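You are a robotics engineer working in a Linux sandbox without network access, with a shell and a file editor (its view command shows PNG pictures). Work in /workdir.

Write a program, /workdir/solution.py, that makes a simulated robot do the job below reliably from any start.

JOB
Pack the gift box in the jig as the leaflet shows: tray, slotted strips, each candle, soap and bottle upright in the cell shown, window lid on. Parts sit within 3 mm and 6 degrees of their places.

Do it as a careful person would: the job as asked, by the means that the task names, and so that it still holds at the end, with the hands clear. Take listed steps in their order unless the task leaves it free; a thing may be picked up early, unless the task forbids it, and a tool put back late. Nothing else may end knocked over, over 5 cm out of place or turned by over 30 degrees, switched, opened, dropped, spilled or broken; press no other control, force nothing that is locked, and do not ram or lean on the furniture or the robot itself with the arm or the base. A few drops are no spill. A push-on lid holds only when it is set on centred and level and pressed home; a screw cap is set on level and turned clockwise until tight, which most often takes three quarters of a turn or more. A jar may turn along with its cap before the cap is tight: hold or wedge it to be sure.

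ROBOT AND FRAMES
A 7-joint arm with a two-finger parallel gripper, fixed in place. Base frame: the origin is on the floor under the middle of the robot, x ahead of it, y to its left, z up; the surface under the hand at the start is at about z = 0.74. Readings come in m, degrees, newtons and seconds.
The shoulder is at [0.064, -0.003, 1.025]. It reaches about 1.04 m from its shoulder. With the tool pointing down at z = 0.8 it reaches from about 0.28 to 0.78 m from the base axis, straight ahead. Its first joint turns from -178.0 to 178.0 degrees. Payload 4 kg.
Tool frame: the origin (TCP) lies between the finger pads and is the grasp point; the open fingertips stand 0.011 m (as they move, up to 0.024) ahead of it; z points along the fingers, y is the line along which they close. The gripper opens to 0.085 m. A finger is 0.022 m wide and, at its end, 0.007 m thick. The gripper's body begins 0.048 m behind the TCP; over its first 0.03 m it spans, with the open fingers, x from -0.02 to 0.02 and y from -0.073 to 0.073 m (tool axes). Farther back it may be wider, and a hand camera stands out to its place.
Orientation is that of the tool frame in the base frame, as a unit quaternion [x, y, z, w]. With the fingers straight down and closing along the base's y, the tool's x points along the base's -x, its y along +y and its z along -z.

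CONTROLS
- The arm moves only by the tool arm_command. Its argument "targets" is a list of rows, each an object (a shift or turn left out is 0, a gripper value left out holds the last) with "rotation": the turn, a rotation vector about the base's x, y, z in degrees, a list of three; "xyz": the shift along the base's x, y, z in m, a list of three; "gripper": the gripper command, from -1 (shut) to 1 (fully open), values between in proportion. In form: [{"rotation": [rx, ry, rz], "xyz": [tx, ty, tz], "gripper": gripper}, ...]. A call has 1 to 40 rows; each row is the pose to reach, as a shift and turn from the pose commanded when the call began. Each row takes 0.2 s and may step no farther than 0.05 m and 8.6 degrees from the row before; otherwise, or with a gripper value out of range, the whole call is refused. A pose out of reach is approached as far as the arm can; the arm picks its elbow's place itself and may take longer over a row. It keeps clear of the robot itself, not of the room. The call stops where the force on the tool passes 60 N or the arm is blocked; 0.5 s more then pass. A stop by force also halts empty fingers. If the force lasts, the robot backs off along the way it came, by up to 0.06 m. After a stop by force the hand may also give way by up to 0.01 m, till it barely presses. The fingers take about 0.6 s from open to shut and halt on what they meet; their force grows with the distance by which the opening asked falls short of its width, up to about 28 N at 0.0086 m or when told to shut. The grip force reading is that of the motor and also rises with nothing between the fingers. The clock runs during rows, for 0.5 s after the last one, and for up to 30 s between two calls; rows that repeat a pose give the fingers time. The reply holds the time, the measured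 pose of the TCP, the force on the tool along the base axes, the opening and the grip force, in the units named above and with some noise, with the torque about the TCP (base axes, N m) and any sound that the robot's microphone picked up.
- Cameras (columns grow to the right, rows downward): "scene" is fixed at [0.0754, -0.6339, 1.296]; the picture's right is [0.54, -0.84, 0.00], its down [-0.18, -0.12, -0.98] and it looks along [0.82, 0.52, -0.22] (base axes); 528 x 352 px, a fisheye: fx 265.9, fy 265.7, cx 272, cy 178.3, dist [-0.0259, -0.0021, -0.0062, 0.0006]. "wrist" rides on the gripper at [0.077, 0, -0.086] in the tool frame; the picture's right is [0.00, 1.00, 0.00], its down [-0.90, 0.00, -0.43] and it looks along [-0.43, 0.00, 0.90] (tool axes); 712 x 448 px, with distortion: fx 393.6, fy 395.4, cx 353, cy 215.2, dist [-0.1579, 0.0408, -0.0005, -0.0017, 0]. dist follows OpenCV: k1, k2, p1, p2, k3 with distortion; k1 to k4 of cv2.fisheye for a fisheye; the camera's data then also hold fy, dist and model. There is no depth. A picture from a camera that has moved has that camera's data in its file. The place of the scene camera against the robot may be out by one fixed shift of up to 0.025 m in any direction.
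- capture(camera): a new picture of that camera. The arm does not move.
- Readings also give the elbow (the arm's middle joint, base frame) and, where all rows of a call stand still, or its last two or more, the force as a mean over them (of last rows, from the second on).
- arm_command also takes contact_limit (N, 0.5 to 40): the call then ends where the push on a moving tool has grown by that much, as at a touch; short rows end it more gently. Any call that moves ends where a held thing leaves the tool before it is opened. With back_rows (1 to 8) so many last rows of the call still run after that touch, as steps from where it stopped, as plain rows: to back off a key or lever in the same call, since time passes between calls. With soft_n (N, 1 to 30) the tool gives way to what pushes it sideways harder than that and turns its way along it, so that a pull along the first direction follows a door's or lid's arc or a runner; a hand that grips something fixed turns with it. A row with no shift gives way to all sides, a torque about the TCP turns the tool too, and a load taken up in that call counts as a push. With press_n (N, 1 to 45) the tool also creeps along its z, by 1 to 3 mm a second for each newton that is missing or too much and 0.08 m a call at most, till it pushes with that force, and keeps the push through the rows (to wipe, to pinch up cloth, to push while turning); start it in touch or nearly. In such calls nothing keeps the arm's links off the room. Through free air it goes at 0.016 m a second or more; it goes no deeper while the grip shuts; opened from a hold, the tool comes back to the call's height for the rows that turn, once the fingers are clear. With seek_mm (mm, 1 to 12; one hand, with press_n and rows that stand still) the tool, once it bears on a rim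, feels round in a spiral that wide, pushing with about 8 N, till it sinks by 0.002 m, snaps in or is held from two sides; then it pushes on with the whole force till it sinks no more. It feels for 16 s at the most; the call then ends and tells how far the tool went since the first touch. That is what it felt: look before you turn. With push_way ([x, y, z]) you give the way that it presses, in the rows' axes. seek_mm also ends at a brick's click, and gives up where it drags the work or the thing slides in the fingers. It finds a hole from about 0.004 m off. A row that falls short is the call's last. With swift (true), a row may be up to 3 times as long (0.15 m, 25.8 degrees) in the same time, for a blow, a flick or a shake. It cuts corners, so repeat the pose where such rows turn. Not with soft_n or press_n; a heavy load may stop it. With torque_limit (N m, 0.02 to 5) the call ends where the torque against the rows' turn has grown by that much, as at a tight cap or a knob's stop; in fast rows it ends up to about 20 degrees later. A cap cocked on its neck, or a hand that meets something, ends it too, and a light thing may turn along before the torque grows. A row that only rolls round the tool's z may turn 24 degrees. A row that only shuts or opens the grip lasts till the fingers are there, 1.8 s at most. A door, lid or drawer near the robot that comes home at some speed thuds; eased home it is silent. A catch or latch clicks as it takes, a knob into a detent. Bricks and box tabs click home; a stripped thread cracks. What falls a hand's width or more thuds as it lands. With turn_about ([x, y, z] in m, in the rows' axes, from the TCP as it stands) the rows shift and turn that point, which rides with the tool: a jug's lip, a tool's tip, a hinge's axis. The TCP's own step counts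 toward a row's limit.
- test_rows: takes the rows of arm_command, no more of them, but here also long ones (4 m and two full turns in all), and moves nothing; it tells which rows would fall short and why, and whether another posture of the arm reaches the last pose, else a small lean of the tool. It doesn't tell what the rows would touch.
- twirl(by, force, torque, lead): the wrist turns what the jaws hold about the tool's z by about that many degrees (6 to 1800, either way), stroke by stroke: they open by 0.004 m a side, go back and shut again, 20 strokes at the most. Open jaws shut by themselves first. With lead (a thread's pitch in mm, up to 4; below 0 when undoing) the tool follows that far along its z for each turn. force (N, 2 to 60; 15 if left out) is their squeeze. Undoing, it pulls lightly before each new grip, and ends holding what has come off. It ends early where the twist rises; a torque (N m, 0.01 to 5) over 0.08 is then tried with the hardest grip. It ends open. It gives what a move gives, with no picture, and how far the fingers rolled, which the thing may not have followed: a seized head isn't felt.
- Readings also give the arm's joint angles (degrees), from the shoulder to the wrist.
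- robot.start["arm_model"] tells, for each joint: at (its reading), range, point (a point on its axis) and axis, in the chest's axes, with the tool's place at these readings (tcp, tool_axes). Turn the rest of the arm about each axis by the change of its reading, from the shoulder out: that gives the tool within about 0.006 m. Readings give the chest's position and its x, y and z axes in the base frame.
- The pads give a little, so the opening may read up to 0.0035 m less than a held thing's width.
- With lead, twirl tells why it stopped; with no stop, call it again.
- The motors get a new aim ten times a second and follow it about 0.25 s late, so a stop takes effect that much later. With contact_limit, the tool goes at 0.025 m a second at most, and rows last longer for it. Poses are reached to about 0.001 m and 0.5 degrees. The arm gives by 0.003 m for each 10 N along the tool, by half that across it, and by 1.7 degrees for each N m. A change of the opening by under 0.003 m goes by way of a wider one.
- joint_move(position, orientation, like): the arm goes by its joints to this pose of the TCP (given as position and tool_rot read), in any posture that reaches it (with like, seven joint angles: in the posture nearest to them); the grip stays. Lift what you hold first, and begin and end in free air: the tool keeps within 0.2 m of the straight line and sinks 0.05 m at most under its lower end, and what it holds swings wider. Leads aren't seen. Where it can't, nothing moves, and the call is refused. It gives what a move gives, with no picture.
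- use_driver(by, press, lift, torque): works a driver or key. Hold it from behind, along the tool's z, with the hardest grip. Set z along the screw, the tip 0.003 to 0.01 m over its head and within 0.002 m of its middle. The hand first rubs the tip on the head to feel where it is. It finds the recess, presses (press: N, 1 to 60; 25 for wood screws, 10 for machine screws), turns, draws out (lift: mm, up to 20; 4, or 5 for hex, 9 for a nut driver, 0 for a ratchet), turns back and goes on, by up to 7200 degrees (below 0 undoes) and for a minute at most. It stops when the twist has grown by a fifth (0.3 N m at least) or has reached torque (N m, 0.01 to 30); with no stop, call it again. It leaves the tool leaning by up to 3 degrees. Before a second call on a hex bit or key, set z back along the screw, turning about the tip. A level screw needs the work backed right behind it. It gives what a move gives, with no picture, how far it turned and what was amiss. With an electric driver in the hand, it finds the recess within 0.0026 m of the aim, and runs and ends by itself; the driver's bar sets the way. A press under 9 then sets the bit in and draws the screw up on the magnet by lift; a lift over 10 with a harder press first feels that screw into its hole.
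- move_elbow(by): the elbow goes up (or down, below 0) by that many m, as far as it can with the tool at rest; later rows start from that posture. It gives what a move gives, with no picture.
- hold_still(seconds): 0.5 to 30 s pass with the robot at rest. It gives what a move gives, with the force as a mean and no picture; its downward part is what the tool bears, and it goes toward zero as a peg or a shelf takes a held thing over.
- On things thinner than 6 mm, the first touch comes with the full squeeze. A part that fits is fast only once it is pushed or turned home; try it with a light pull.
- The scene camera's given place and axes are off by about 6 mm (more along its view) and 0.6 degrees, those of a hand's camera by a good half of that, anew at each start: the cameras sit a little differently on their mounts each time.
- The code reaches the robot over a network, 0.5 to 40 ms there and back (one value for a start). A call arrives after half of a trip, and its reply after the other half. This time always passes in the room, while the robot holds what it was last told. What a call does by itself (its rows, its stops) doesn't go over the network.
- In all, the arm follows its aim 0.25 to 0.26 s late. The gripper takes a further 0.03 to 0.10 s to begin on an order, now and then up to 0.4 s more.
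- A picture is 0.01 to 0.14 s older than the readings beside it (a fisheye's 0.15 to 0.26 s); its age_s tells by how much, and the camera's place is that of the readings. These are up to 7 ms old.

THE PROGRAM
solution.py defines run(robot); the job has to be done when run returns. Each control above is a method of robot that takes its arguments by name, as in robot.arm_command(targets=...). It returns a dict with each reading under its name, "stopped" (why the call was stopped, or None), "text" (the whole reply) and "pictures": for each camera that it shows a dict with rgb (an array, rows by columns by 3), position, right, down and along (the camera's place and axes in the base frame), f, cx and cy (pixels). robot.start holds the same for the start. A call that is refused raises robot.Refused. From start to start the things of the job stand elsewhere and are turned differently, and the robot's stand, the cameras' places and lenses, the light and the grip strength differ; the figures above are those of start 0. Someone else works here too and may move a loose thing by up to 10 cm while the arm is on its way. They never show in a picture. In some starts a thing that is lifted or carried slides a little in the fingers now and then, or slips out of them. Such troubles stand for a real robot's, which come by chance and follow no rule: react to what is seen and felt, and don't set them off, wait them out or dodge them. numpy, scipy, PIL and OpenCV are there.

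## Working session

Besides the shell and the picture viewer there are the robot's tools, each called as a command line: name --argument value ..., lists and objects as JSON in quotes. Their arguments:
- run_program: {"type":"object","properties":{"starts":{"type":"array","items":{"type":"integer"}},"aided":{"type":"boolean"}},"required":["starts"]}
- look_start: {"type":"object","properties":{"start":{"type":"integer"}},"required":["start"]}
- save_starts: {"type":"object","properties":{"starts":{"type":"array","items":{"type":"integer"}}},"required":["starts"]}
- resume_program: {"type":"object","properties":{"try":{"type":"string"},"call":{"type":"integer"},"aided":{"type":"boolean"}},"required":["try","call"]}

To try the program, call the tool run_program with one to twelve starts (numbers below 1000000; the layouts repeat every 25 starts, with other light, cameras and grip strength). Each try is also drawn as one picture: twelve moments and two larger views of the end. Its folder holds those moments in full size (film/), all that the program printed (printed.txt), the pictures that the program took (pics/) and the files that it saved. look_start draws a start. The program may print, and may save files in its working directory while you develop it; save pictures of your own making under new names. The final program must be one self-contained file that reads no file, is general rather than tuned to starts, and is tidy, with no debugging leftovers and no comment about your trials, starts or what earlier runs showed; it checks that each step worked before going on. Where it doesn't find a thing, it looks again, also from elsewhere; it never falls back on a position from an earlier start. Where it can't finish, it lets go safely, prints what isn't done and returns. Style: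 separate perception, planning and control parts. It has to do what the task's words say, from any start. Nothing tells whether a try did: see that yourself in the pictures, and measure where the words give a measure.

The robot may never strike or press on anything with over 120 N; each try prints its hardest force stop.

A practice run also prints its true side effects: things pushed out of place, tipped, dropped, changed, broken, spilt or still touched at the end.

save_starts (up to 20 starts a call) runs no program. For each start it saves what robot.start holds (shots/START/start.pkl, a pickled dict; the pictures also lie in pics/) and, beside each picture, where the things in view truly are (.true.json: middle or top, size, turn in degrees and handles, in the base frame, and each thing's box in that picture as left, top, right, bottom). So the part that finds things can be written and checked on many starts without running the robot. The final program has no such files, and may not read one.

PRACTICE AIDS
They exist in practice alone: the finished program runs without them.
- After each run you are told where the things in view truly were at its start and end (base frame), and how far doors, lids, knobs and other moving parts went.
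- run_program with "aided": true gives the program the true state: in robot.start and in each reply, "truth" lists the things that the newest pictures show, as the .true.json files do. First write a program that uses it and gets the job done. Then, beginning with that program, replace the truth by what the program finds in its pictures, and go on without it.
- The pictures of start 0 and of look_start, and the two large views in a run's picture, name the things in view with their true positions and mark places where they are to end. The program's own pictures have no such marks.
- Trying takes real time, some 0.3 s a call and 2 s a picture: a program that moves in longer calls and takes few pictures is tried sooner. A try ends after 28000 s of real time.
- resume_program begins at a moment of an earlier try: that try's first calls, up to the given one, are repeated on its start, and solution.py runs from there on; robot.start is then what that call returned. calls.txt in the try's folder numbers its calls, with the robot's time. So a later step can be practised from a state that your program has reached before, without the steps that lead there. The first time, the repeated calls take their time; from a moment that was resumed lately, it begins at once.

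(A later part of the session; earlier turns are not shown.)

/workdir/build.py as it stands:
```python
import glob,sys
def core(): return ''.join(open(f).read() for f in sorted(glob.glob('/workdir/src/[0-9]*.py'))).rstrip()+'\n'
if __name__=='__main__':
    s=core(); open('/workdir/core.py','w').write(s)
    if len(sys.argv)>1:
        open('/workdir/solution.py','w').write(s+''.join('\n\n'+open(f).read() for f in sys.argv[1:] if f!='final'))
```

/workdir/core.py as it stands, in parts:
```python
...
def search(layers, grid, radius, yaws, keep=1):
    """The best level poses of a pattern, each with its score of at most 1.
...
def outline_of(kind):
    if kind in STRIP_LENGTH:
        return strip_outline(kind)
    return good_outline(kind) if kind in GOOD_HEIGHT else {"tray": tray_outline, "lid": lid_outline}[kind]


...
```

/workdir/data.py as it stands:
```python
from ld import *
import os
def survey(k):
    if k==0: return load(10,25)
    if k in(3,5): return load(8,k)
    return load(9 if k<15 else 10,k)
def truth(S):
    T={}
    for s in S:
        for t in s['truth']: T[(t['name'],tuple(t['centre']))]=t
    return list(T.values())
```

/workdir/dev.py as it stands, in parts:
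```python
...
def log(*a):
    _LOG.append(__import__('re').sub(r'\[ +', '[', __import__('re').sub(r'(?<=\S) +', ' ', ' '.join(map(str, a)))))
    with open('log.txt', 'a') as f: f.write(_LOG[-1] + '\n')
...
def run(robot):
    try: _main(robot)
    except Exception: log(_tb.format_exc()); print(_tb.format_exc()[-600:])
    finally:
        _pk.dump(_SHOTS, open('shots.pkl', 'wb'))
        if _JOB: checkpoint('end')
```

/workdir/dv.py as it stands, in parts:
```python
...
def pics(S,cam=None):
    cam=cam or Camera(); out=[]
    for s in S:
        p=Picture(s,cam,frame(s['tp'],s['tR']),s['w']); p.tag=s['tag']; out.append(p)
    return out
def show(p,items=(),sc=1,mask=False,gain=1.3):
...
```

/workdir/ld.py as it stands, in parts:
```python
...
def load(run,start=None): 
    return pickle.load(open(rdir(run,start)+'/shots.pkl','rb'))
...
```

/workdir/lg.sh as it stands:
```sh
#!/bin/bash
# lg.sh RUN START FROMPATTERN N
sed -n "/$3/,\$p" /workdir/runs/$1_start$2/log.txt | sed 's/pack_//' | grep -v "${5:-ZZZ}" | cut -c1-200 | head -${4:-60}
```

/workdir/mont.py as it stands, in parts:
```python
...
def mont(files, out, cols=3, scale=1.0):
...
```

run_program --starts '[1,4,7,15]' --aided true

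```text
start 1: the program ran to its end; ended at 105 s after 73 calls; force stops 0; side effects: gift long0 is still touched; picture: runs/019_start1/film.png
truly, at the start (base frame, m): kraft tray middle [0.678, -0.136, 0.766], turned -90.0 degrees; long strip middle [0.5, 0.484, 0.762], turned -88.0 degrees; long strip middle [0.533, 0.485, 0.762], turned -88.0 degrees; short strip middle [0.401, 0.481, 0.762], turned -88.0 degrees; short strip middle [0.434, 0.482, 0.762], turned -88.0 degrees; short strip middle [0.467, 0.483, 0.762], turned -88.0 degrees; green candle middle [0.429, 0.179, 0.766], turned 19.0 degrees; oil bottle middle [0.555, -0.155, 0.776], turned 165.0 degrees; pink soap middle [0.545, -0.224, 0.773], turned -89.0 degrees; green candle middle [0.484, -0.162, 0.772], turned 107.0 degrees; oil bottle middle [0.421, -0.319, 0.77], turned -131.0 degrees; pink soap middle [0.425, 0.098, 0.767], turned 98.0 degrees; green candle middle [0.373, -0.169, 0.769], turned -96.0 degrees; oil bottle middle [0.615, -0.293, 0.773], turned -20.0 degrees; pink soap middle [0.347, 0.138, 0.767], turned -63.0 degrees; green candle middle [0.494, -0.33, 0.766], turned 88.0 degrees
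truly, at the end (base frame, m): kraft tray middle [0.578, 0.189, 0.774], turned -90.0 degrees; long strip middle [0.551, 0.188, 0.806], turned -90.0 degrees; long strip middle [0.605, 0.189, 0.776], turned -91.0 degrees; short strip middle [0.434, 0.482, 0.762], turned -88.0 degrees; short strip middle [0.467, 0.483, 0.762], turned -88.0 degrees; green candle middle [0.429, 0.179, 0.766], turned 19.0 degrees; oil bottle middle [0.555, -0.155, 0.776], turned 165.0 degrees; pink soap middle [0.545, -0.224, 0.773], turned -89.0 degrees; green candle middle [0.484, -0.162, 0.772], turned 107.0 degrees; oil bottle middle [0.421, -0.319, 0.77], turned -131.0 degrees; pink soap middle [0.425, 0.098, 0.767], turned 98.0 degrees; green candle middle [0.373, -0.169, 0.769], turned -96.0 degrees; oil bottle middle [0.615, -0.293, 0.773], turned -20.0 degrees; pink soap middle [0.347, 0.138, 0.767], turned -63.0 degrees; green candle middle [0.494, -0.33, 0.766], turned 88.0 degrees; oil bottle middle [0.414, -0.091, 0.776], turned -88.0 degrees
1, in run
    try: _main(robot)
         ~~~~~^^^^^^^
  File "solution.py", line 1498, in run
    job.pack_strip(job.strips[index], frame((0, y * CELL, TRAY_FLOOR)))
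    ~~~~~~~~~~~~~~^^^^^^^^^^^^^^^^^^^^^^^^^^^^^^^^^^^^^^^^^^^^^^^^^^^^^
  File "solution.py", line 1565, in f
    r = f0(self, *a, **k); checkpoint(f'{name}{_N[0]}'); return r
  File "solution.py", line 1451, in pack_strip
    self.slot_in(goal)
    ~~~~~~~~~~~~^^^^^^
  File "solution.py", line 1470, in slot_in
    raise Trouble("the strip's second end missed its place")
<run_path>.Trouble: the strip's second end missed its place

start 4: the program ran to its end; ended at 148 s after 101 calls; force stops 0; side effects: none; picture: runs/019_start4/film.png
truly, at the start (base frame, m): kraft tray middle [0.708, 0.371, 0.766], turned -132.0 degrees; long strip middle [0.078, 0.639, 0.762], turned -41.0 degrees; long strip middle [0.1, 0.664, 0.762], turned -41.0 degrees; short strip middle [0.013, 0.565, 0.762], turned -41.0 degrees; short strip middle [0.035, 0.59, 0.762], turned -41.0 degrees; short strip middle [0.056, 0.615, 0.762], turned -41.0 degrees; green candle middle [0.349, 0.233, 0.769], turned 177.0 degrees; oil bottle middle [0.299, 0.288, 0.77], turned -165.0 degrees; pink soap middle [0.646, 0.016, 0.767], turned -123.0 degrees; green candle middle [0.395, 0.163, 0.772], turned -20.0 degrees; oil bottle middle [0.2, 0.289, 0.77], turned 113.0 degrees; pink soap middle [0.572, 0.492, 0.767], turned -159.0 degrees; green candle middle [0.431, 0.091, 0.77], turned -132.0 degrees; oil bottle middle [0.703, 0.148, 0.773], turned -149.0 degrees; pink soap middle [0.21, 0.392, 0.767], turned 179.0 degrees; green candle middle [0.603, -0.028, 0.766], turned -126.0 degrees
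truly, at the end (base frame, m): kraft tray middle [0.346, 0.473, 0.774], turned -45.0 degrees; long strip middle [0.327, 0.455, 0.776], turned -45.0 degrees; long strip middle [0.365, 0.493, 0.776], turned -45.0 degrees; short strip middle [0.309, 0.511, 0.776], turned -135.0 degrees; short strip middle [0.024, 0.577, 0.753], turned -41.0 degrees; short strip middle [0.057, 0.615, 0.762], turned -41.0 degrees; pink soap middle [0.646, 0.016, 0.767], turned -123.0 degrees; green candle middle [0.395, 0.163, 0.772], turned -20.0 degrees; pink soap middle [0.572, 0.492, 0.767], turned -159.0 degrees; green candle middle [0.431, 0.091, 0.77], turned -132.0 degrees; oil bottle middle [0.703, 0.148, 0.773], turned -149.0 degrees; pink soap middle [0.21, 0.392, 0.767], turned 179.0 degrees; green candle middle [0.603, -0.028, 0.766], turned -126.0 degrees; oil bottle middle [0.561, 0.169, 0.776], turned -153.0 degrees; pink soap middle [0.466, 0.262, 0.773], turned 54.0 degrees; window lid middle [0.173, 0.816, 0.787], turned -9.0 degrees
e @ seat)
  File "solution.py", line 1423, in carry
    self.travel(self.carrying(raised(goal, HOVER)))
    ~~~~~~~~~~~^^^^^^^^^^^^^^^^^^^^^^^^^^^^^^^^^^^^
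  File "solution.py", line 1306, in travel
    self.hand.move(route(self.hand.aim, goal, points, self.obstacles(but)), opening)
    ~~~~~~~~~~~~~~^^^^^^^^^^^^^^^^^^^^^^^^^^^^^^^^^^^^^^^^^^^^^^^^^^^^^^^^^^^^^^^^^^
  File "solution.py", line 1242, in move
    raise Trouble(f"a move ended early ({self.stopped})")
<run_path>.Trouble: a move ended early (stopped in row 9: the held thing left the tool; the commanded pose is now the measured one)

start 7: the program ran to its end; ended at 115 s after 80 calls; force stops 0; side effects: gift long0 is still touched; picture: runs/019_start7/film.png
truly, at the start (base frame, m): kraft tray middle [0.668, -0.087, 0.766], turned -90.0 degrees; long strip middle [0.502, 0.558, 0.762], turned -90.0 degrees; long strip middle [0.535, 0.558, 0.762], turned -90.0 degrees; short strip middle [0.403, 0.558, 0.762], turned -90.0 degrees; short strip middle [0.436, 0.558, 0.762], turned -90.0 degrees; short strip middle [0.469, 0.558, 0.762], turned -90.0 degrees; green candle middle [0.54, -0.051, 0.772], turned -19.0 degrees; oil bottle middle [0.425, -0.056, 0.776], turned -2.0 degrees; pink soap middle [0.404, 0.015, 0.773], turned 80.0 degrees; green candle middle [0.632, -0.24, 0.769], turned 95.0 degrees; oil bottle middle [0.47, 0.018, 0.776], turned -90.0 degrees; pink soap middle [0.531, 0.034, 0.773], turned -140.0 degrees; green candle middle [0.412, 0.097, 0.766], turned -22.0 degrees; oil bottle middle [0.464, -0.298, 0.77], turned -173.0 degrees; pink soap middle [0.416, 0.276, 0.767], turned 147.0 degrees; green candle middle [0.529, -0.183, 0.772], turned 109.0 degrees
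truly, at the end (base frame, m): kraft tray middle [0.579, 0.236, 0.774], turned -90.0 degrees; long strip middle [0.553, 0.236, 0.796], turned -90.0 degrees; long strip middle [0.606, 0.235, 0.776], turned -90.0 degrees; short strip middle [0.403, 0.557, 0.762], turned -90.0 degrees; short strip middle [0.436, 0.557, 0.762], turned -90.0 degrees; short strip middle [0.469, 0.557, 0.762], turned -90.0 degrees; green candle middle [0.54, -0.051, 0.772], turned -19.0 degrees; oil bottle middle [0.425, -0.056, 0.776], turned -2.0 degrees; pink soap middle [0.404, 0.015, 0.773], turned 80.0 degrees; green candle middle [0.632, -0.24, 0.769], turned 95.0 degrees; oil bottle middle [0.47, 0.018, 0.776], turned -90.0 degrees; pink soap middle [0.531, 0.034, 0.773], turned -140.0 degrees; green candle middle [0.412, 0.097, 0.766], turned -22.0 degrees; oil bottle middle [0.464, -0.298, 0.77], turned -173.0 degrees; pink soap middle [0.416, 0.276, 0.767], turned 147.0 degrees; green candle middle [0.529, -0.183, 0.772], turned 109.0 degrees
File "solution.py", line 1571, in run
    try: _main(robot)
         ~~~~~^^^^^^^
  File "solution.py", line 1498, in run
    job.pack_strip(job.strips[index], frame((0, y * CELL, TRAY_FLOOR)))
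    ~~~~~~~~~~~~~~^^^^^^^^^^^^^^^^^^^^^^^^^^^^^^^^^^^^^^^^^^^^^^^^^^^^^
  File "solution.py", line 1565, in f
    r = f0(self, *a, **k); checkpoint(f'{name}{_N[0]}'); return r
  File "solution.py", line 1451, in pack_strip
    self.slot_in(goal)
    ~~~~~~~~~~~~^^^^^^
  File "solution.py", line 1475, in slot_in
    raise Trouble("the strip did not go down")
<run_path>.Trouble: the strip did not go down

start 15: the program ran to its end; ended at 143 s after 92 calls; force stops 0; side effects: none; picture: runs/019_start15/film.png
truly, at the start (base frame, m): kraft tray middle [0.767, -0.15, 0.766], turned -101.0 degrees; long strip middle [0.566, 0.559, 0.762], turned -90.0 degrees; long strip middle [0.599, 0.559, 0.762], turned -90.0 degrees; short strip middle [0.467, 0.558, 0.762], turned -90.0 degrees; short strip middle [0.5, 0.558, 0.762], turned -90.0 degrees; short strip middle [0.533, 0.558, 0.762], turned -90.0 degrees; green candle middle [0.543, -0.197, 0.772], turned -21.0 degrees; oil bottle middle [0.465, 0.096, 0.77], turned -19.0 degrees; pink soap middle [0.724, 0.064, 0.771], turned 37.0 degrees; green candle middle [0.472, -0.205, 0.772], turned 135.0 degrees; oil bottle middle [0.781, 0.201, 0.77], turned 80.0 degrees; pink soap middle [0.498, -0.288, 0.767], turned -153.0 degrees; green candle middle [0.656, 0.067, 0.769], turned 90.0 degrees; oil bottle middle [0.568, -0.123, 0.776], turned -162.0 degrees; pink soap middle [0.6, 0.068, 0.77], turned -175.0 degrees; green candle middle [0.554, 0.005, 0.772], turned 166.0 degrees
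truly, at the end (base frame, m): kraft tray middle [0.629, 0.24, 0.774], turned -90.0 degrees; short strip middle [0.63, 0.293, 0.776], turned 180.0 degrees; short strip middle [0.499, 0.558, 0.762], turned -90.0 degrees; short strip middle [0.532, 0.558, 0.762], turned -90.0 degrees; green candle middle [0.543, -0.197, 0.772], turned -21.0 degrees; pink soap middle [0.724, 0.064, 0.771], turned 37.0 degrees; green candle middle [0.472, -0.205, 0.772], turned 135.0 degrees; oil bottle middle [0.781, 0.201, 0.77], turned 80.0 degrees; pink soap middle [0.498, -0.288, 0.767], turned -153.0 degrees; green candle middle [0.656, 0.067, 0.769], turned 90.0 degrees; oil bottle middle [0.568, -0.123, 0.776], turned -162.0 degrees; pink soap middle [0.6, 0.068, 0.77], turned -175.0 degrees; green candle middle [0.554, 0.005, 0.772], turned 166.0 degrees; oil bottle middle [0.438, -0.122, 0.776], turned 6.0 degrees; pink soap middle [0.589, -0.058, 0.773], turned 91.0 degrees; window lid middle [0.787, 0.608, 0.786], turned -122.0 degrees
^^^^^^^^^^^^^^^^^^^^^^^^^^^^^^^^^^^^^^^^^^^^^^^^^^^^^^
  File "solution.py", line 1565, in f
    r = f0(self, *a, **k); checkpoint(f'{name}{_N[0]}'); return r
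  File "solution.py", line 1449, in pack_strip
    self.pick(strip, self.tray.pose @ seat)
    ~~~~~~~~~^^^^^^^^^^^^^^^^^^^^^^^^^^^^^^
  File "solution.py", line 1391, in pick
    if self.spot(part):
       ~~~~~~~~~^^^^^^
  File "solution.py", line 1372, in spot
    self.seek(part)
    ~~~~~~~~~^^^^^^
  File "solution.py", line 1380, in seek
    raise Trouble(f"the {part.kind} was not found")
<run_path>.Trouble: the short was not found
```

```bash
cd /workdir && sed -i 's/; print(_tb.format_exc()\[-600:\])/; print(_tb.format_exc()[-130:])/' dev.py; ./lg.sh 019 4 'CHECKPOINT survey' 110 'pick>travel\|pick e\|pick>settle' | sed 's/^#//; s/ q3 [-0-9]*//; s/; the commanded.*//' | cut -c1-170
```

```text
CHECKPOINT survey22 22 real 50
24 PIC 11 tray>pick>spot
    refit tray [326.4 183.6 -9.3] yaw -87.03 lean [-2.83 0.73] moved [0.1 -1. -1.1] [-1.2 -0. 0. ] [(0.99, 81), (0.9, 71), (0.93, 151), (0.93, 151)]
25 t45 tray>pick n3 e[0.5 0.3 0.1] 0.46 p[646.7 282.8 824.1] F[0.8 -0.3 -1. ] M[-0.02 0.02 -0.01] w21.7 
26 t47 tray>pick>feel n6 e[0.1 0.1 -0.2] 0.54 p[646.6 283.2 796.4] F[-0.8 -0.6 -0.6] M[-0.03 -0.01 -0.03] w21.7 
28 t48 tray>pick>grip n1 e[0.1 -0.1 -0. ] 0.11 p[646.6 283.2 796.2] F[0.3 0.4 0.2] M[0.02 -0.08 0.02] w5.9 
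29 t54 tray>carry>travel n25 e[-1. -0.7 0.5] 0.15 p[429.7 403.6 875. ] F[-0.2 0.4 0.5] M[-0.01 -0. 0.01] w5.9 
30 PIC 12 tray>carry>inspect
    refit_held tray [-0.7 -1.2 74.4] yaw 0.14 lean [0.2 -0.07] moved [-0.1 0. 0. ] [0.2 0. 0. ] [(0.84, 49), (0.84, 49)]
31 t55 tray n3 e[0.3 -0.8 0.8] 0.24 p[430.4 404. 816.6] F[0.6 0.8 1.4] M[-0.06 -0.01 0. ] w5.9 
32 t56 tray>settle n1 e[-0.2 0.2 -0.3] 0.25 p[430.8 403. 817.7] F[0.4 -0.1 0.7] M[-0.06 0.01 0. ] w5.9 
33 t57 tray>feel n3 e[0.4 0.3 -1.5] 0.66 p[431.3 403.3 799.1] F[0.7 -1. -2.7] M[0.01 -0.23 0.04] w5.9 
34 t58 tray>release>grip n1 e[0.1 0.5 -0.5] 0.43 p[431.2 403. 798.1] F[-0.6 0.4 -0.5] M[-0.01 0.02 0. ] w15.7 
35 t60 tray>release n4 e[-0.9 0.3 0.1] 0.43 p[430.4 402.4 872.5] F[0. 1. 0.7] M[0.04 -0.01 -0.02] w15.7 
36 t61 tray>measure_tray>travel n5 e[-1. -0.3 -1. ] 0.37 p[306.6 412.1 906.1] F[-0.5 -0.7 -0.2] M[0.01 0.02 -0.01] w84.6 
37 PIC 13 tray>measure_tray
    refit tray [0.3 0.2 0.2] yaw -0.27 lean [0.02 -0.15] moved [-0.2 -0.3 3.1] [0.2 0.1 0. ] [(0.01, 1), (0.99, 157), (0.53, 131), (0.65, 159)]
CHECKPOINT tray37 37 real 81
39 PIC 14 strip>pick>spot
    refit long [-311.1 -36.5 -10.3] yaw -176.17 lean [0.51 0.08] moved [0.3 -0.4 -0.1] [-0.5 -0.1 0.1] [(0.81, 126)]
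40 t66 strip>pick n3 e[-0.9 0.2 0.1] 0.42 p[71.3 689.4 810.9] F[-0.3 -0.8 -0. ] M[-0. -0.04 0.01] w18.4 
41 t67 strip>pick>feel n6 e[-1.3 0.1 -0.6] 0.42 p[71.5 689.1 783.6] F[-0.1 -0.4 0.4] M[-0.02 0.01 0.04] w18.4 
42 t68 strip>pick>grip n1 e[0.1 0.1 -0.3] 0.00 p[71.5 689.2 783.9] F[-0.3 -0.1 0.2] M[-0.02 0.01 0.01] w2.7 
43 t72 strip>carry>travel n14 e[0.6 -0.3 -0.3] 0.17 p[338. 516.4 873.3] F[-0.2 -0.1 0.3] M[0.02 0.01 -0.02] w2.7 
44 PIC 15 strip>carry>inspect
    refit_held long [-0. 26.4 79.4] yaw 179.80 lean [-0.09 -0.03] moved [-0.2 -0. -0. ] [-0. -0. 0.] [(0.69, 24), (0.71, 25)]
45 t73 strip>slot_in n2 e[1.3 0. -0.1] 0.17 p[336.2 518.7 845. ] F[0.4 0.4 -0.7] M[-0.01 -0.01 -0.03] w2.7 
46 t74 strip>slot_in>settle n1 e[-0.4 0. 0. ] 0.17 p[337.4 517.5 845.1] F[-0.1 0.4 0.7] M[0.02 -0.01 0.01] w2.7 
47 t75 strip>slot_in>feel n3 e[0.3 -0.3 -0.3] 0.17 p[336.7 517.8 831.3] F[0.4 0.2 -0.7] M[-0.01 0.01 -0.04] w2.7 
48 t77 strip>slot_in>press n10 e[5.2 -0.4 -1. ] 0.35 p[333.1 521.2 831.5] F[-1.7 0.2 0.4] M[0.03 -0.04 -0.01] w2.7 
49 t79 strip>slot_in>press n7 e[0.8 0.2 -0.2] 0.28 p[335.2 519.4 824.7] F[-1.6 0.9 -0.5] M[-0.03 -0.08 -0. ] w2.7 
50 t80 strip>slot_in n1 e[1.4 -0.1 -0. ] 0.00 p[335.3 519.2 824.7] F[-1.6 0.4 0. ] M[0.01 -0.06 0.01] w2.7 
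51 t82 strip>slot_in>feel n7 e[-0.5 0.1 -4.7] 0.32 p[336.7 518. 797.8] F[-2.8 -1.5 -8.7] M[0.06 -0.15 -0.05] w2.7 
52 t84 strip>release>grip n1 e[-0.4 -0.1 -4.7] 0.36 p[336.5 517.9 797.8] F[-0.4 -0.1 -0.7] M[0.02 0.01 -0.02] w14.1 
53 t85 strip>release n4 e[0.3 -0.3 -0.3] 0.36 p[335.9 518.3 868.4] F[-0.4 -1.1 -0.4] M[-0.01 -0.01 0.01] w14.1 
54 t87 strip>measure_tray>travel n5 e[-0.6 -1. 0.6] 0.68 p[391.7 418. 904.7] F[0.4 -0.7 -0.4] M[-0.02 -0.01 0.02] w84.9 
55 PIC 16 strip>measure_tray
    refit tray [-1.4 0.3 -0.1] yaw 0.08 lean [0.17 -0.07] moved [-1.8 0. -0.3] [0.1 0.1 0.3] [(0.0, 0), (0.97, 145), (0.56, 129), (0.63, 145)]
CHECKPOINT strip55 55 real 116
57 PIC 17 strip>pick>spot
    refit long [-309.7 -69.1 -10.1] yaw -176.21 lean [1.08 -0. ] moved [1.2 0.5 0.1] [1. 0.1 0. ] [(0.81, 126)]
58 t91 strip>pick n3 e[-0.4 0. 1.4] 0.57 p[48.5 665.3 809.8] F[-0.1 0.2 0. ] M[0.02 0.01 -0.04] w17.5 
59 t93 strip>pick>feel n6 e[-0.4 -0.5 0.6] 0.57 p[48.1 664.9 782.6] F[-1. -0.2 -0.2] M[-0.03 -0.02 -0.02] w17.5 
61 t95 strip>pick>grip n1 e[0.4 -0.2 -0.2] 0.11 p[47.4 665.9 783.3] F[-0.8 -0.2 -0.4] M[0.01 0.01 0. ] w2.8 
62 t98 strip>carry>travel n14 e[-0.1 -0.1 -0.4] 0.36 p[298.5 480.7 872.5] F[-0.6 0.2 0.1] M[0.03 0.01 -0. ] w2.8 
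63 PIC 18 strip>carry>inspect
    refit_held long [0.8 -26.4 79.6] yaw -179.88 lean [0.14 -0.42] moved [-1.9 -0. 0. ] [0. -0. 0.1] [(0.84, 49), (0.84, 49)]
64 t99 strip>slot_in n2 e[0.1 -0. -1.4] 0.36 p[295.8 483.6 845.2] F[0.4 -0.2 0.8] M[-0.02 0.01 -0.02] w2.8 
65 t100 strip>slot_in>settle n1 e[0.1 0.6 1.1] 0.23 p[296.5 483.8 842.7] F[0.1 -1. -0.5] M[-0.05 0.01 0.03] w2.8 
66 t100 strip>slot_in>settle n1 e[0.2 -0.1 -0.1] 0.60 p[295.8 483.5 843.9] F[0.2 0.2 -0.4] M[-0.01 0. 0.01] w2.8 
67 t101 strip>slot_in>settle n1 e[0.4 -0.3 -0.2] 0.23 p[295.5 483.5 843.9] F[0.8 -0.6 0.6] M[0.01 -0.01 0.05] w2.8 
68 t102 strip>slot_in>feel n3 e[-0.5 0.4 0.6] 0.14 p[296.7 483.3 829.2] F[0.7 0.6 -0.2] M[0.02 -0.01 0.03] w2.8 
69 t105 strip>slot_in>press n10 e[4.1 0.3 -0.6] 0.29 p[293.3 486.6 829.9] F[-1.7 1.1 0.8] M[-0.04 -0.08 0.05] w2.8 
70 t107 strip>slot_in>press n7 e[-0.2 -0.2 0.2] 0.31 p[295.7 483.9 823. ] F[-3.3 0.2 -1.2] M[-0.03 -0.08 -0. ] w2.8 
71 t107 strip>slot_in n1 e[1.5 0.1 0.2] 0.19 p[295.9 483.9 822.8] F[-1.7 0.7 0.4] M[0.01 -0.05 0.02] w2.8 
72 t109 strip>slot_in>feel n7 e[0.2 -0.7 -5.1] 0.26 p[296.2 482.4 797.2] F[-2.5 -1.9 -9.2] M[0.1 -0.24 0.04] w2.8 
73 t111 strip>release>grip n1 e[0.3 -0.9 -5.1] 0.26 p[296. 482.3 797.2] F[0.7 0.9 -0.4] M[-0.02 0.02 -0.02] w14.1 
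74 t112 strip>release n4 e[0.7 -0.5 -0.6] 0.87 p[296. 482.9 867.7] F[0.6 -0.8 0.2] M[0. 0. 0.] w14.1 
75 t114 strip>measure_tray>travel n5 e[0.3 -0.9 0.2] 0.58 p[389.7 417.2 905.4] F[-0.4 -0.3 0.3] M[0. 0.01 0. ] w85.2 
76 PIC 19 strip>measure_tray
    refit tray [-1.5 -0.3 -0.1] yaw 0.03 lean [0.25 -0.06] moved [-0.1 -0.6 -0.1] [0.1 0. -0. ] [(0.03, 2), (0.95, 143), (0.6, 138), (0.62, 143)]
CHECKPOINT strip76 76 real 161
78 PIC 20 strip>pick>spot
    refit short [-302.2 -167.9 -10.1] yaw -176.20 lean [0.99 0.09] moved [-0. -0.6 -0. ] [-1. -0. 0.] [(0.83, 64)]
79 t118 strip>pick n3 e[0.5 -1.5 0.5] 0.62 p[4.6 570.1 810.7] F[-0.2 0.3 0.6] M[0. -0.03 -0.01] w17.9 
80 t120 strip>pick>feel n6 e[-0.3 -0.8 0. ] 0.66 p[5.6 570.1 783.2] F[0.6 0.5 -0.3] M[0.01 0.01 -0.02] w17.9 
82 t121 strip>pick>grip n1 e[-0. -0. 0.1] 0.00 p[5.2 571. 782.8] F[-0.4 0.1 0.5] M[-0.01 -0.03 -0.02] w2.8 
83 t125 strip>carry>travel n18 e[0.3 1.8 -0.9] 0.09 p[315.7 515. 872.8] F[0.4 -0.3 -0.7] M[0.03 -0.06 0. ] w2.8 
84 PIC 21 strip>carry>inspect
    refit_held short [-52.9 -0.6 79.7] yaw 90.07 lean [0.21 -0.12] moved [-0.6 0.1 -0. ] [-0. 0. 0.1] [(0.92, 54), (0.92, 54)]
85 t126 strip>slot_in n3 e[-0.5 0.5 -0.5] 0.42 p[318. 519. 848.6] F[0.1 -0.1 -0.8] M[-0.01 -0.04 0.01] w2.8 
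86 t128 strip>slot_in>feel n3 e[0.4 -0.5 -0. ] 0.14 p[317.9 520.3 834. ] F[1.1 -0.1 -0.7] M[-0.01 0.01 0.02] w2.8 
87 t128 strip>slot_in>press n2 e[1.8 -0.1 -0.1] 0.14 p[319.1 521. 833.8] F[-0.3 0.4 -0.3] M[-0.04 -0.06 0.03] w2.8 
88 t130 strip>slot_in>press n7 e[4. -0.5 0. ] 0.25 p[317.3 519.9 822.5] F[-2.6 1.2 -0.4] M[-0.02 -0.09 0.09] w2.8 
89 t131 strip>slot_in n1 e[1.2 -0.1 0.2] 0.16 p[317. 519.7 822.3] F[-1.5 -1.3 0.3] M[-0.01 -0.13 0.02] w2.8 
90 t133 strip>slot_in>feel n7 e[-0.5 0.1 -4.9] 0.32 p[315.9 518.3 796.8] F[-3.6 0.7 -7.3] M[-0.04 -0.2 0.01] w2.8 
91 t134 strip>release>grip n1 e[-0.4 0.2 -5. ] 0.32 p[316. 518.3 796.9] F[-0.1 -0.1 -0.2] M[-0.01 0.01 -0.02] w14.0 
92 t136 strip>release n4 e[-0.7 0.5 -0.4] 0.49 p[316. 517.9 867.3] F[-0.3 0.4 -0.7] M[0.04 0.01 -0.02] w14.0 
93 t138 strip>measure_tray>travel n5 e[-1.3 0.1 -0.9] 0.86 p[291.8 425.1 905.9] F[0.2 0. 0.4] M[0.04 -0.01 0. ] w84.7 
94 PIC 22 strip>measure_tray
    refit tray [-1.2 1.1 -0.1] yaw -0.12 lean [-0.02 0.01] moved [0.3 1.4 0.1] [-0.3 0.1 -0.2] [(0.02, 2), (1.0, 149), (0.66, 151), (0.66, 151)]
CHECKPOINT strip94 94 real 199
96 PIC 23 strip>pick>spot
    refit short [-304.4 -134.9 -10.1] yaw -176.13 lean [1.03 0.08] moved [-0. -0.9 -0. ] [-1.2 -0. 0.1] [(0.83, 64)]
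97 t142 strip>pick n3 e[0.6 -1.9 0. ] 0.61 p[26. 594.8 811.2] F[0.5 0.1 0.1] M[-0.01 0.02 0.02] w18.4 
98 t144 strip>pick>feel n6 e[0. -1.8 0.1] 0.61 p[26.5 594.5 783.1] F[0.6 -0.2 0.1] M[-0.02 -0.01 0.02] w18.4 
100 t146 strip>pick>grip n1 e[-0.5 0.3 0.4] 0.11 p[28. 596. 783.2] F[0.3 1.2 0. ] M[0. 0.05 0.06] w2.9 
101 t148 strip>carry>travel n18 e[-94.8 -246.9 6.5] 72.80 p[111.5 587.1 866.1] F[-1.7 3.8 0.4] M[0.37 0.2 0.02] w0.1 STOP stopped in row 9: the held thing left the tool
TROUBLE a move ended early (stopped in row 9: the held thing left the tool
Traceback (most recent call last):
  File "solution.py", line 1571, in run
    try: _main(robot)
         ~~~~~^^^^^^^
  File "solution.py", line 1500, in run
    job.strip(job.strips[index], flat((x * CELL, 0, TRAY_FLOOR), 90))
    ~~~~~~~~~~~~~~^^^^^^^^^^^^^^^^^^^^^^^^^^^^^^^^^^^^^^^^^^^^^^^^^^^^^^^^
  File "solution.py", line 1565, in f
    r = f0(self, *a, **k); checkpoint(f'{name}{_N[0]}'); return r
  File "solution.py", line 1450, in strip
    goal = self.carry(self.tray.pose @ seat)
  File "solution.py", line 1423, in carry
    self.travel(self.carrying(raised(goal, HOVER)))
    ~~~~~~~~~~~^^^^^^^^^^^^^^^^^^^^^^^^^^^^^^^^^^^^
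  File "solution.py", line 1306, in travel
    self.hand.move(route(self.hand.aim, goal, points, self.obstacles(but)), opening)
    ~~~~~~~~~~~~~~^^^^^^^^^^^^^^^^^^^^^^^^^^^^^^^^^^^^^^^^^^^^^^^^^^^^^^^^^^^^^^^^^^
  File "solution.py", line 1242, in move
    raise Trouble(f"a move ended early ({self.stopped})")
<run_path>.Trouble: a move ended early (stopped in row 9: the held thing left the tool
```

```bash
cd /workdir && for s in 1 7; do grep 'slot_in\|refit' runs/019_start$s/log.txt | sed 's/pack_strip>//; s/ q3 [-0-9]*//' | tail -24 | cut -c1-170; echo; done;  tail -32 runs/019_start15/log.txt | head -8 | cut -c1-200
```

```text
    refit_held tray [0.8 -1. 75.8] yaw -179.74 lean [0.07 0.16] moved [0.2 0.1 0. ] [0. -0.1 -0. ] [(0.75, 45), (0.75, 45)]
    refit tray [0.7 0.1 0.2] yaw 179.98 lean [0.08 -0.06] moved [-0.9 -0.6 -1.2] [-0.1 0.4 -0.2] [(0.0, 0), (0.92, 137), (0.61, 137), (0.61, 137)]
    refit long [-297.2 -45.2 -10. ] yaw -178.42 lean [-0.69 -0.06] moved [-0.1 0.1 0. ] [0.4 -0. -0. ] [(0.82, 82)]
    refit_held long [2.2 24.2 78.3] yaw -179.82 lean [-0.02 -0.08] moved [-0.7 0.2 -0. ] [-0.1 0. 0.2] [(0.73, 27), (0.76, 28)]
#48 t72 slot_in n2 e[-0.6 0.2 -0.6] 0.40 p[603.7 228.3 846.5] F[-0.1 -0.2 0.9] M[0.02 -0.01 -0.03] w3.0 
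#49 t73 slot_in>feel n3 e[0.1 1. 0.1] 0.34 p[604.5 229. 831.8] F[0.1 -0.6 0.4] M[-0.02 0.01 0. ] w3.0 
#50 t76 slot_in>press n10 e[4.6 1.1 -0.7] 0.20 p[604.6 233.5 832.5] F[-1.3 1.2 0.6] M[-0.05 -0.07 0.04] w3.0 
#51 t78 slot_in>press n7 e[1.8 -0.5 0.1] 0.46 p[604.1 231.7 825.6] F[-2.6 0.7 0.7] M[0.01 -0.12 0.05] w3.0 
#52 t78 slot_in n1 e[1.4 0. 0.5] 0.18 p[604.1 231.5 825.2] F[-0.7 0.5 -1. ] M[0. -0.01 -0.02] w3.0 
#53 t80 slot_in>feel n7 e[-0.4 1. -4.3] 0.37 p[605.1 229.4 798.3] F[-3.2 -2.4 -9.1] M[0.02 0.02 0.06] w3.1 
    refit tray [-0.3 1. -0.4] yaw 0.16 lean [0.03 -0.05] moved [-1. 0.9 -0.6] [-0.1 0. 0.2] [(0.0, 0), (0.92, 139), (0.61, 139), (0.61, 139)]
    refit long [-295.2 -77.3 -10.1] yaw -178.35 lean [1.57 0.03] moved [-1.1 0.3 -0.1] [-0.3 -0.1 0. ] [(0.85, 87)]
    refit_held long [0.8 -25.3 77.9] yaw -179.85 lean [0.04 -0.18] moved [-0.2 0.2 -0. ] [-0. 0. 0.2] [(0.75, 27), (0.75, 27)]
#66 t96 slot_in n2 e[0.3 -0.9 1.3] 0.38 p[550.4 230.1 843.3] F[-0.1 0. -0.4] M[0.02 0.02 -0. ] w2.9 
#67 t97 slot_in>settle n1 e[0.8 -0.6 0.3] 0.47 p[550.7 230.7 844.2] F[0.4 -0.6 0.2] M[-0.05 -0. 0.01] w2.9 
#68 t98 slot_in>settle n1 e[-1.1 1.1 -0.9] 0.38 p[552.4 228.9 845.6] F[0.4 0.3 0.5] M[0.02 -0.02 -0.02] w2.9 
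#69 t99 slot_in>settle n1 e[1.5 0.4 0.2] 0.33 p[551.7 231.4 844.2] F[0.5 0.1 1. ] M[0.04 -0.01 -0.02] w2.9 
#70 t99 slot_in>settle n1 e[-1.1 1. -0.8] 0.45 p[552.3 228.9 845.5] F[0.2 -0.2 0.4] M[0. 0.03 0.04] w2.9 
#71 t101 slot_in>feel n3 e[-0.1 -0.5 0.6] 0.28 p[550.8 229.7 830. ] F[0.3 0.8 -0.7] M[0.02 0. -0.03] w2.9 
#72 t103 slot_in>press n10 e[0.9 -0. 0.5] 0.22 p[551.3 230.8 830. ] F[-2.8 1.3 -0.7] M[0. -0.07 0.04] w2.9 
#73 t105 slot_in>press n7 e[-0.1 -0.7 -3.5] 0.59 p[550.6 227.2 826.6] F[-2.2 -0.2 -5.2] M[0.01 -0.48 0.05] w3.3 
TROUBLE the strip's second end missed its place slot_in
    self.slot_in(goal)
  File "solution.py", line 1470, in slot_in

    refit tray [324.5 90.4 -8.4] yaw -0.08 lean [-0.28 0.06] moved [-0.3 0. -0.4] [-0.4 0.3 -0.1] [(0.84, 92), (0.98, 120), (0.85, 196), (0.83, 193)]
    refit_held tray [-1. -1.8 75. ] yaw -0.01 lean [-0.08 0.34] moved [-0.3 -0. -0.1] [0. 0.1 -0.1] [(0.84, 62), (0.84, 62)]
    refit tray [-0. 0.6 0. ] yaw -0.12 lean [0.35 -0.02] moved [0.1 1.3 3.1] [0.4 0.3 -0.1] [(0.16, 12), (1.0, 146), (0.5, 112), (0.7, 156)]
    refit long [-319.9 -43.9 -10.2] yaw -0.04 lean [-0.7 -0.12] moved [0.3 -0.4 -0.1] [-0.4 -0.1 -0. ] [(0.84, 86)]
    refit_held long [1.2 27. 79. ] yaw -0.03 lean [-0.2 0.04] moved [0.4 0.1 -0. ] [-0. 0. -0.] [(0.94, 31), (0.94, 31)]
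#56 t83 slot_in n2 e[-0. -1. -0.6] 0.61 p[606.5 195.2 845.3] F[-0.2 0.1 0.7] M[-0.02 0.04 -0.01] w2.8 
#57 t84 slot_in>settle n1 e[0.6 0.4 0.1] 0.15 p[605.1 194.7 844.4] F[-0.4 0.3 -0.1] M[0.01 0.02 -0. ] w2.8 
#58 t85 slot_in>feel n2 e[0.1 -0.1 0.6] 0.30 p[605.6 195.3 830. ] F[0.3 0. 1.1] M[-0.01 0. -0.01] w2.8 
#59 t88 slot_in>press n10 e[4.2 0.5 -1. ] 0.34 p[605. 191. 830.8] F[-1.9 1. 0.1] M[-0.07 -0.03 0.08] w2.8 
#60 t89 slot_in>press n7 e[-0.2 -0.3 0.3] 0.26 p[605.4 194.7 823.7] F[-3.4 -0.2 0.7] M[-0.02 -0.15 0.04] w2.8 
#61 t90 slot_in n1 e[1.5 -0.1 -0. ] 0.26 p[605.5 194.8 823.6] F[-1.4 -0.6 0. ] M[-0. -0.08 0.1 ] w2.8 
#62 t92 slot_in>feel n7 e[0.4 -0.3 -6.4] 0.41 p[605.6 195.3 799.2] F[-1.1 1.9 -11.9] M[-0.14 -0.29 0.01] w2.8 
    refit tray [1.1 1.1 0. ] yaw -0.10 lean [0.33 0.01] moved [1.1 0.5 -0. ] [-0. 0. 0.] [(0.15, 12), (0.98, 149), (0.7, 161), (0.7, 161)]
    refit long [-320.8 -76. -10.1] yaw -0.02 lean [0.42 -0.13] moved [-0.8 0.2 -0.1] [0.3 -0.1 -0. ] [(0.81, 83)]
    refit_held long [1.2 -27.2 78.1] yaw 0.05 lean [0.48 0.16] moved [-0.3 0.1 0. ] [-0. -0. 0.1] [(0.85, 28), (0.85, 28)]
#75 t108 slot_in n2 e[0.3 0.7 0.3] 0.43 p[552.2 195.6 842.9] F[0.1 0. 0.8] M[0.02 -0. 0.01] w2.8 
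#76 t108 slot_in>feel n2 e[-0.4 0.8 -1.4] 0.15 p[552.1 196.1 830.7] F[0.6 0.8 -0.3] M[0.01 -0.02 0.02] w2.8 
#77 t111 slot_in>press n10 e[1.8 0.6 -1.2] 0.34 p[552.3 194. 830.3] F[-1.9 0.9 -0.4] M[0.02 -0.06 0.06] w2.8 
#78 t113 slot_in>press n7 e[0.5 0. -0.1] 0.25 p[552.3 196.9 823.4] F[-2.9 0.9 -0.5] M[-0.03 -0.09 0.07] w2.8 
#79 t114 slot_in n1 e[1.5 0. 0.1] 0.16 p[552.3 197. 823.3] F[-1.6 0.3 0.2] M[-0.07 -0.03 0. ] w2.8 
#80 t115 slot_in>feel n7 e[-0.5 -0.4 -28.3] 0.84 p[552.6 198.8 819.6] F[-1. -0.3 -0.7] M[-0. -0.09 0. ] w2.8 STOP stopped in row 4: touch 
TROUBLE the strip did not go down slot_in
    self.slot_in(goal)
  File "solution.py", line 1475, in slot_in

#88 t137 pack_strip>release n4 e[0.1 1.7 -0.7] 0.58 p[639.4 291.7 867.4] F[-0.2 0.5 0.6] M[-0.01 0.03 0.03] w14.1 q3 14 
#89 t139 pack_strip>measure_tray>travel n5 e[-0.4 -0.6 0.8] 0.76 p[558.5 243.8 904.6] F[0.4 0.7 0.4] M[-0. 0.01 -0.02] w85.0 q3 25 
#90 PIC 22 pack_strip>measure_tray
    refit tray [-1.7 1.5 -0.1] yaw 0.01 lean [-0.21 -0.08] moved [0.2 2. 0.2] [-0.5 0.1 -0.1] [(0.01, 1), (1.0, 155), (0.65, 156), (0.65, 156)]
CHECKPOINT pack_strip90 90 real 201
#91 t143 pack_strip>pick>travel n14 e[0.3 -0.4 -0.7] 0.75 p[500.8 548.4 860.2] F[-0.6 -0. -0.1] M[-0.02 0.02 0.02] w17.4 q3 32 
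#92 PIC 23 pack_strip>pick>spot
    refit short None [(0.29, 22)]
```

```bash
cd /workdir && python3 -c "
from dv import *
S=load(19,15); p=pics([S[23]])[0]; p.camera.mount=S[23]['mount']
a=show(p,[(S[23]['fits'][0][1],outline_of('short'))])
S=load(19,4); print(S[-1]['truth'][3:6]); p=pics([S[23]])[0]; b=show(p)
f=sorted(glob.glob('runs/019_start4/film/*')); print(f)
c=cv2.resize(cv2.imread(f[-1]),(712,448)); d=cv2.resize(cv2.imread(f[-2]),(712,448))
mont([a,b,c,d],'v/a.png',2,1)
"; tail -5 runs/019_start4/calls.txt | cut -c1-300; ls runs/019_start4
```

```text
[{'name': 'short strip', 'centre': [0.309, 0.511, 0.776], 'size': [0.155, 0.003, 0.036], 'yaw': -135.0, 'tilt': 0, 'foot_top_z': [0.758, 0.794]}, {'name': 'short strip', 'centre': [0.035, 0.59, 0.762], 'size': [0.155, 0.003, 0.036], 'yaw': -41.0, 'tilt': 0, 'foot_top_z': [0.744, 0.78]}, {'name': 'short strip', 'centre': [0.056, 0.615, 0.762], 'size': [0.155, 0.003, 0.036], 'yaw': -41.0, 'tilt': 0, 'foot_top_z': [0.744, 0.78]}]
['runs/019_start4/film/00_0s.png', 'runs/019_start4/film/01_15s.png', 'runs/019_start4/film/02_27s.png', 'runs/019_start4/film/03_44s.png', 'runs/019_start4/film/04_59s.png', 'runs/019_start4/film/05_72s.png', 'runs/019_start4/film/06_77s.png', 'runs/019_start4/film/07_90s.png', 'runs/019_start4/film/08_105s.png', 'runs/019_start4/film/09_117s.png', 'runs/019_start4/film/10_133s.png', 'runs/019_start4/film/11_148s.png']
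97 142.3 s arm_command
98 144.1 s arm_command
99 144.8 s arm_command
100 145.9 s arm_command
101 148.2 s arm_command
calls.txt
film
film.png
log.txt
pics
printed.txt
shots.pkl
solution.py
state_end.pkl
state_pack_strip55.pkl
state_pack_strip76.pkl
state_pack_strip94.pkl
state_pack_tray37.pkl
state_survey22.pkl
```

View /workdir/v/a.png

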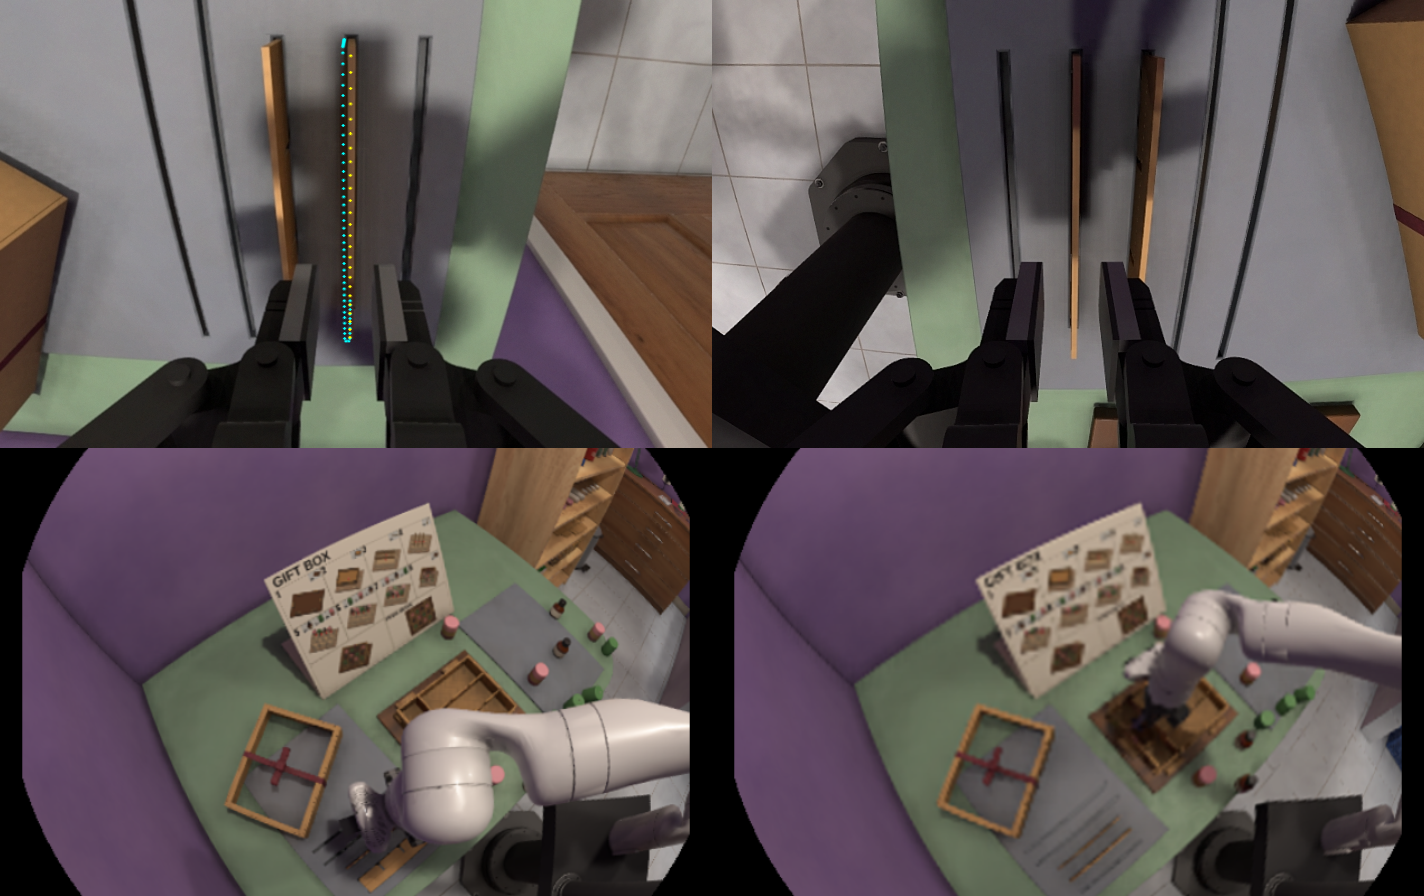

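View /workdir/runs/019_start4/film.png

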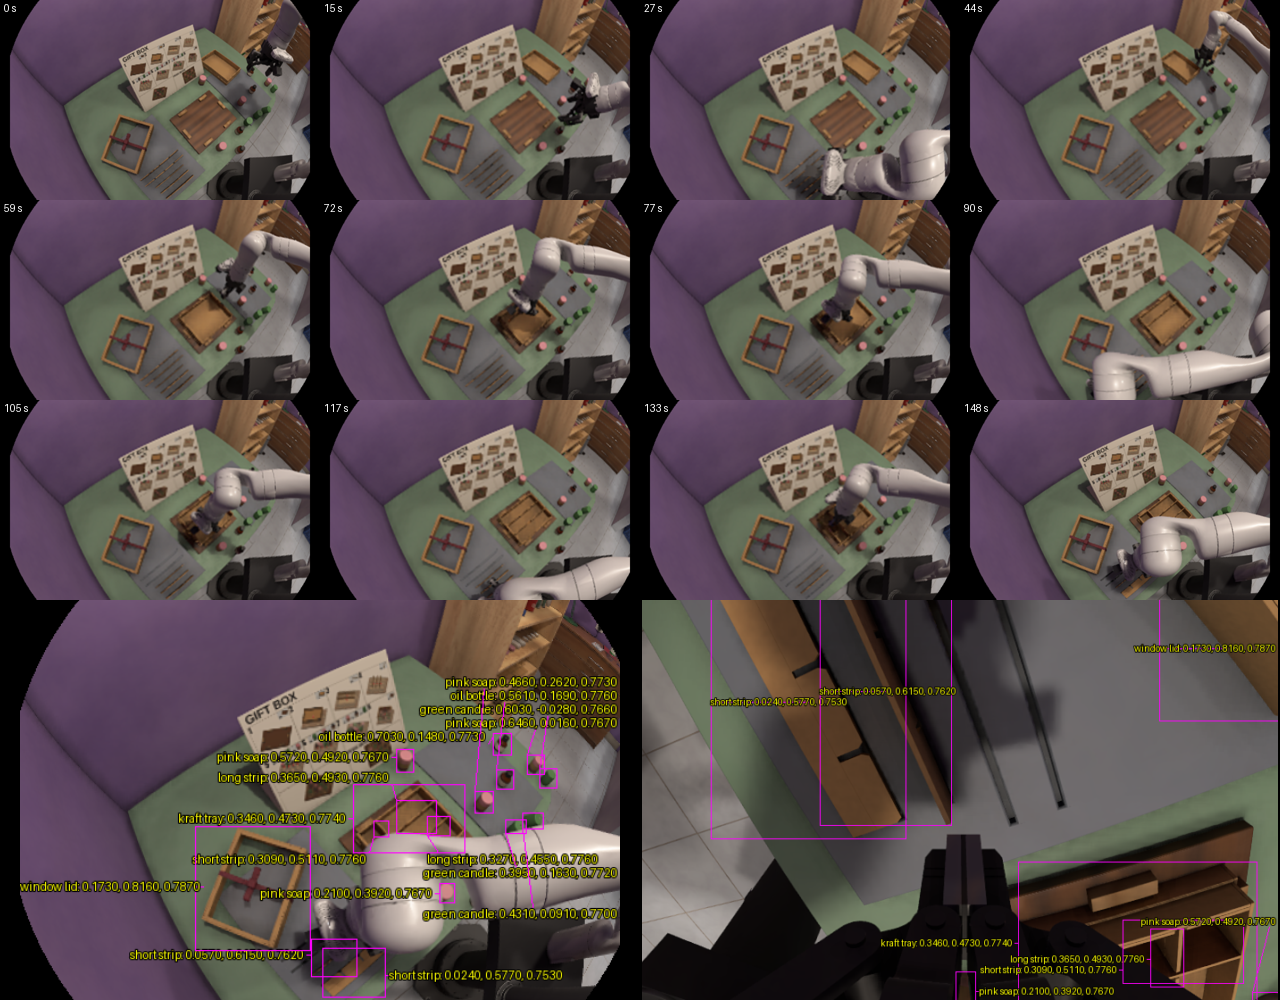

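```bash
cd /workdir && cat > settle_stats.py <<'EOF'
import re,glob,sys,numpy as np
A=[];B=[]
for f in glob.glob('runs/0[12]*/log.txt'):
    if int(f[5:8])<int(sys.argv[1]): continue
    prev=None
    for l in open(f):
        m=re.search(r' e\[([^\]]*)\]',l)
        if not m: prev=None; continue
        e=np.array(m.group(1).split(),float)
        if 'settle' in l and prev is not None and np.abs(prev).max()<4: A.append(prev);B.append(e)
        prev=e
A,B=np.array(A),np.array(B); print(len(A))
for k in range(3):
    s=(A[:,k]@B[:,k])/(A[:,k]@A[:,k]); print(k,'slope',s.round(2),'rms before',A[:,k].std().round(2),'after',B[:,k].std().round(2),'resid',(B[:,k]-s*A[:,k]).std().round(2))
EOF
python3 settle_stats.py 11; grep -h "refit tray" runs/019*/log.txt | cut -c1-60 | sed 's/ *refit tray//' | paste - - - | head -12
```

```text
94
0 slope -0.36 rms before 0.79 after 0.64 resid 0.56
1 slope -0.19 rms before 0.87 after 0.55 resid 0.52
2 slope -0.16 rms before 1.06 after 0.63 resid 0.61
 [323.7 99.9 -8.2] yaw 179.93 lean [-0.41 -0.3	 [0.7 0.1 0.2] yaw 179.98 lean [0.08 -0.06] mo	 [-0.3 1. -0.4] yaw 0.16 lean [0.03 -0.05] mov
 [387.3 139. -8.4] yaw 169.46 lean [0.22 -0.29	 [0.3 -0.7 -0.1] yaw 179.98 lean [0.24 -0.15] 	 [-1.7 -0.5 -0.1] yaw 0.09 lean [0.27 -0.18] m
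 [-2. -0.6 -0.3] yaw 0.06 lean [0.34 -0.15] mo	 [-1.7 1.5 -0.1] yaw 0.01 lean [-0.21 -0.08] m	 [326.4 183.6 -9.3] yaw -87.03 lean [-2.83 0.7
 [0.3 0.2 0.2] yaw -0.27 lean [0.02 -0.15] mov	 [-1.4 0.3 -0.1] yaw 0.08 lean [0.17 -0.07] mo	 [-1.5 -0.3 -0.1] yaw 0.03 lean [0.25 -0.06] m
 [-1.2 1.1 -0.1] yaw -0.12 lean [-0.02 0.01] m	 [324.5 90.4 -8.4] yaw -0.08 lean [-0.28 0.06]	 [-0. 0.6 0. ] yaw -0.12 lean [0.35 -0.02] mov
 [1.1 1.1 0. ] yaw -0.10 lean [0.33 0.01] move		
```

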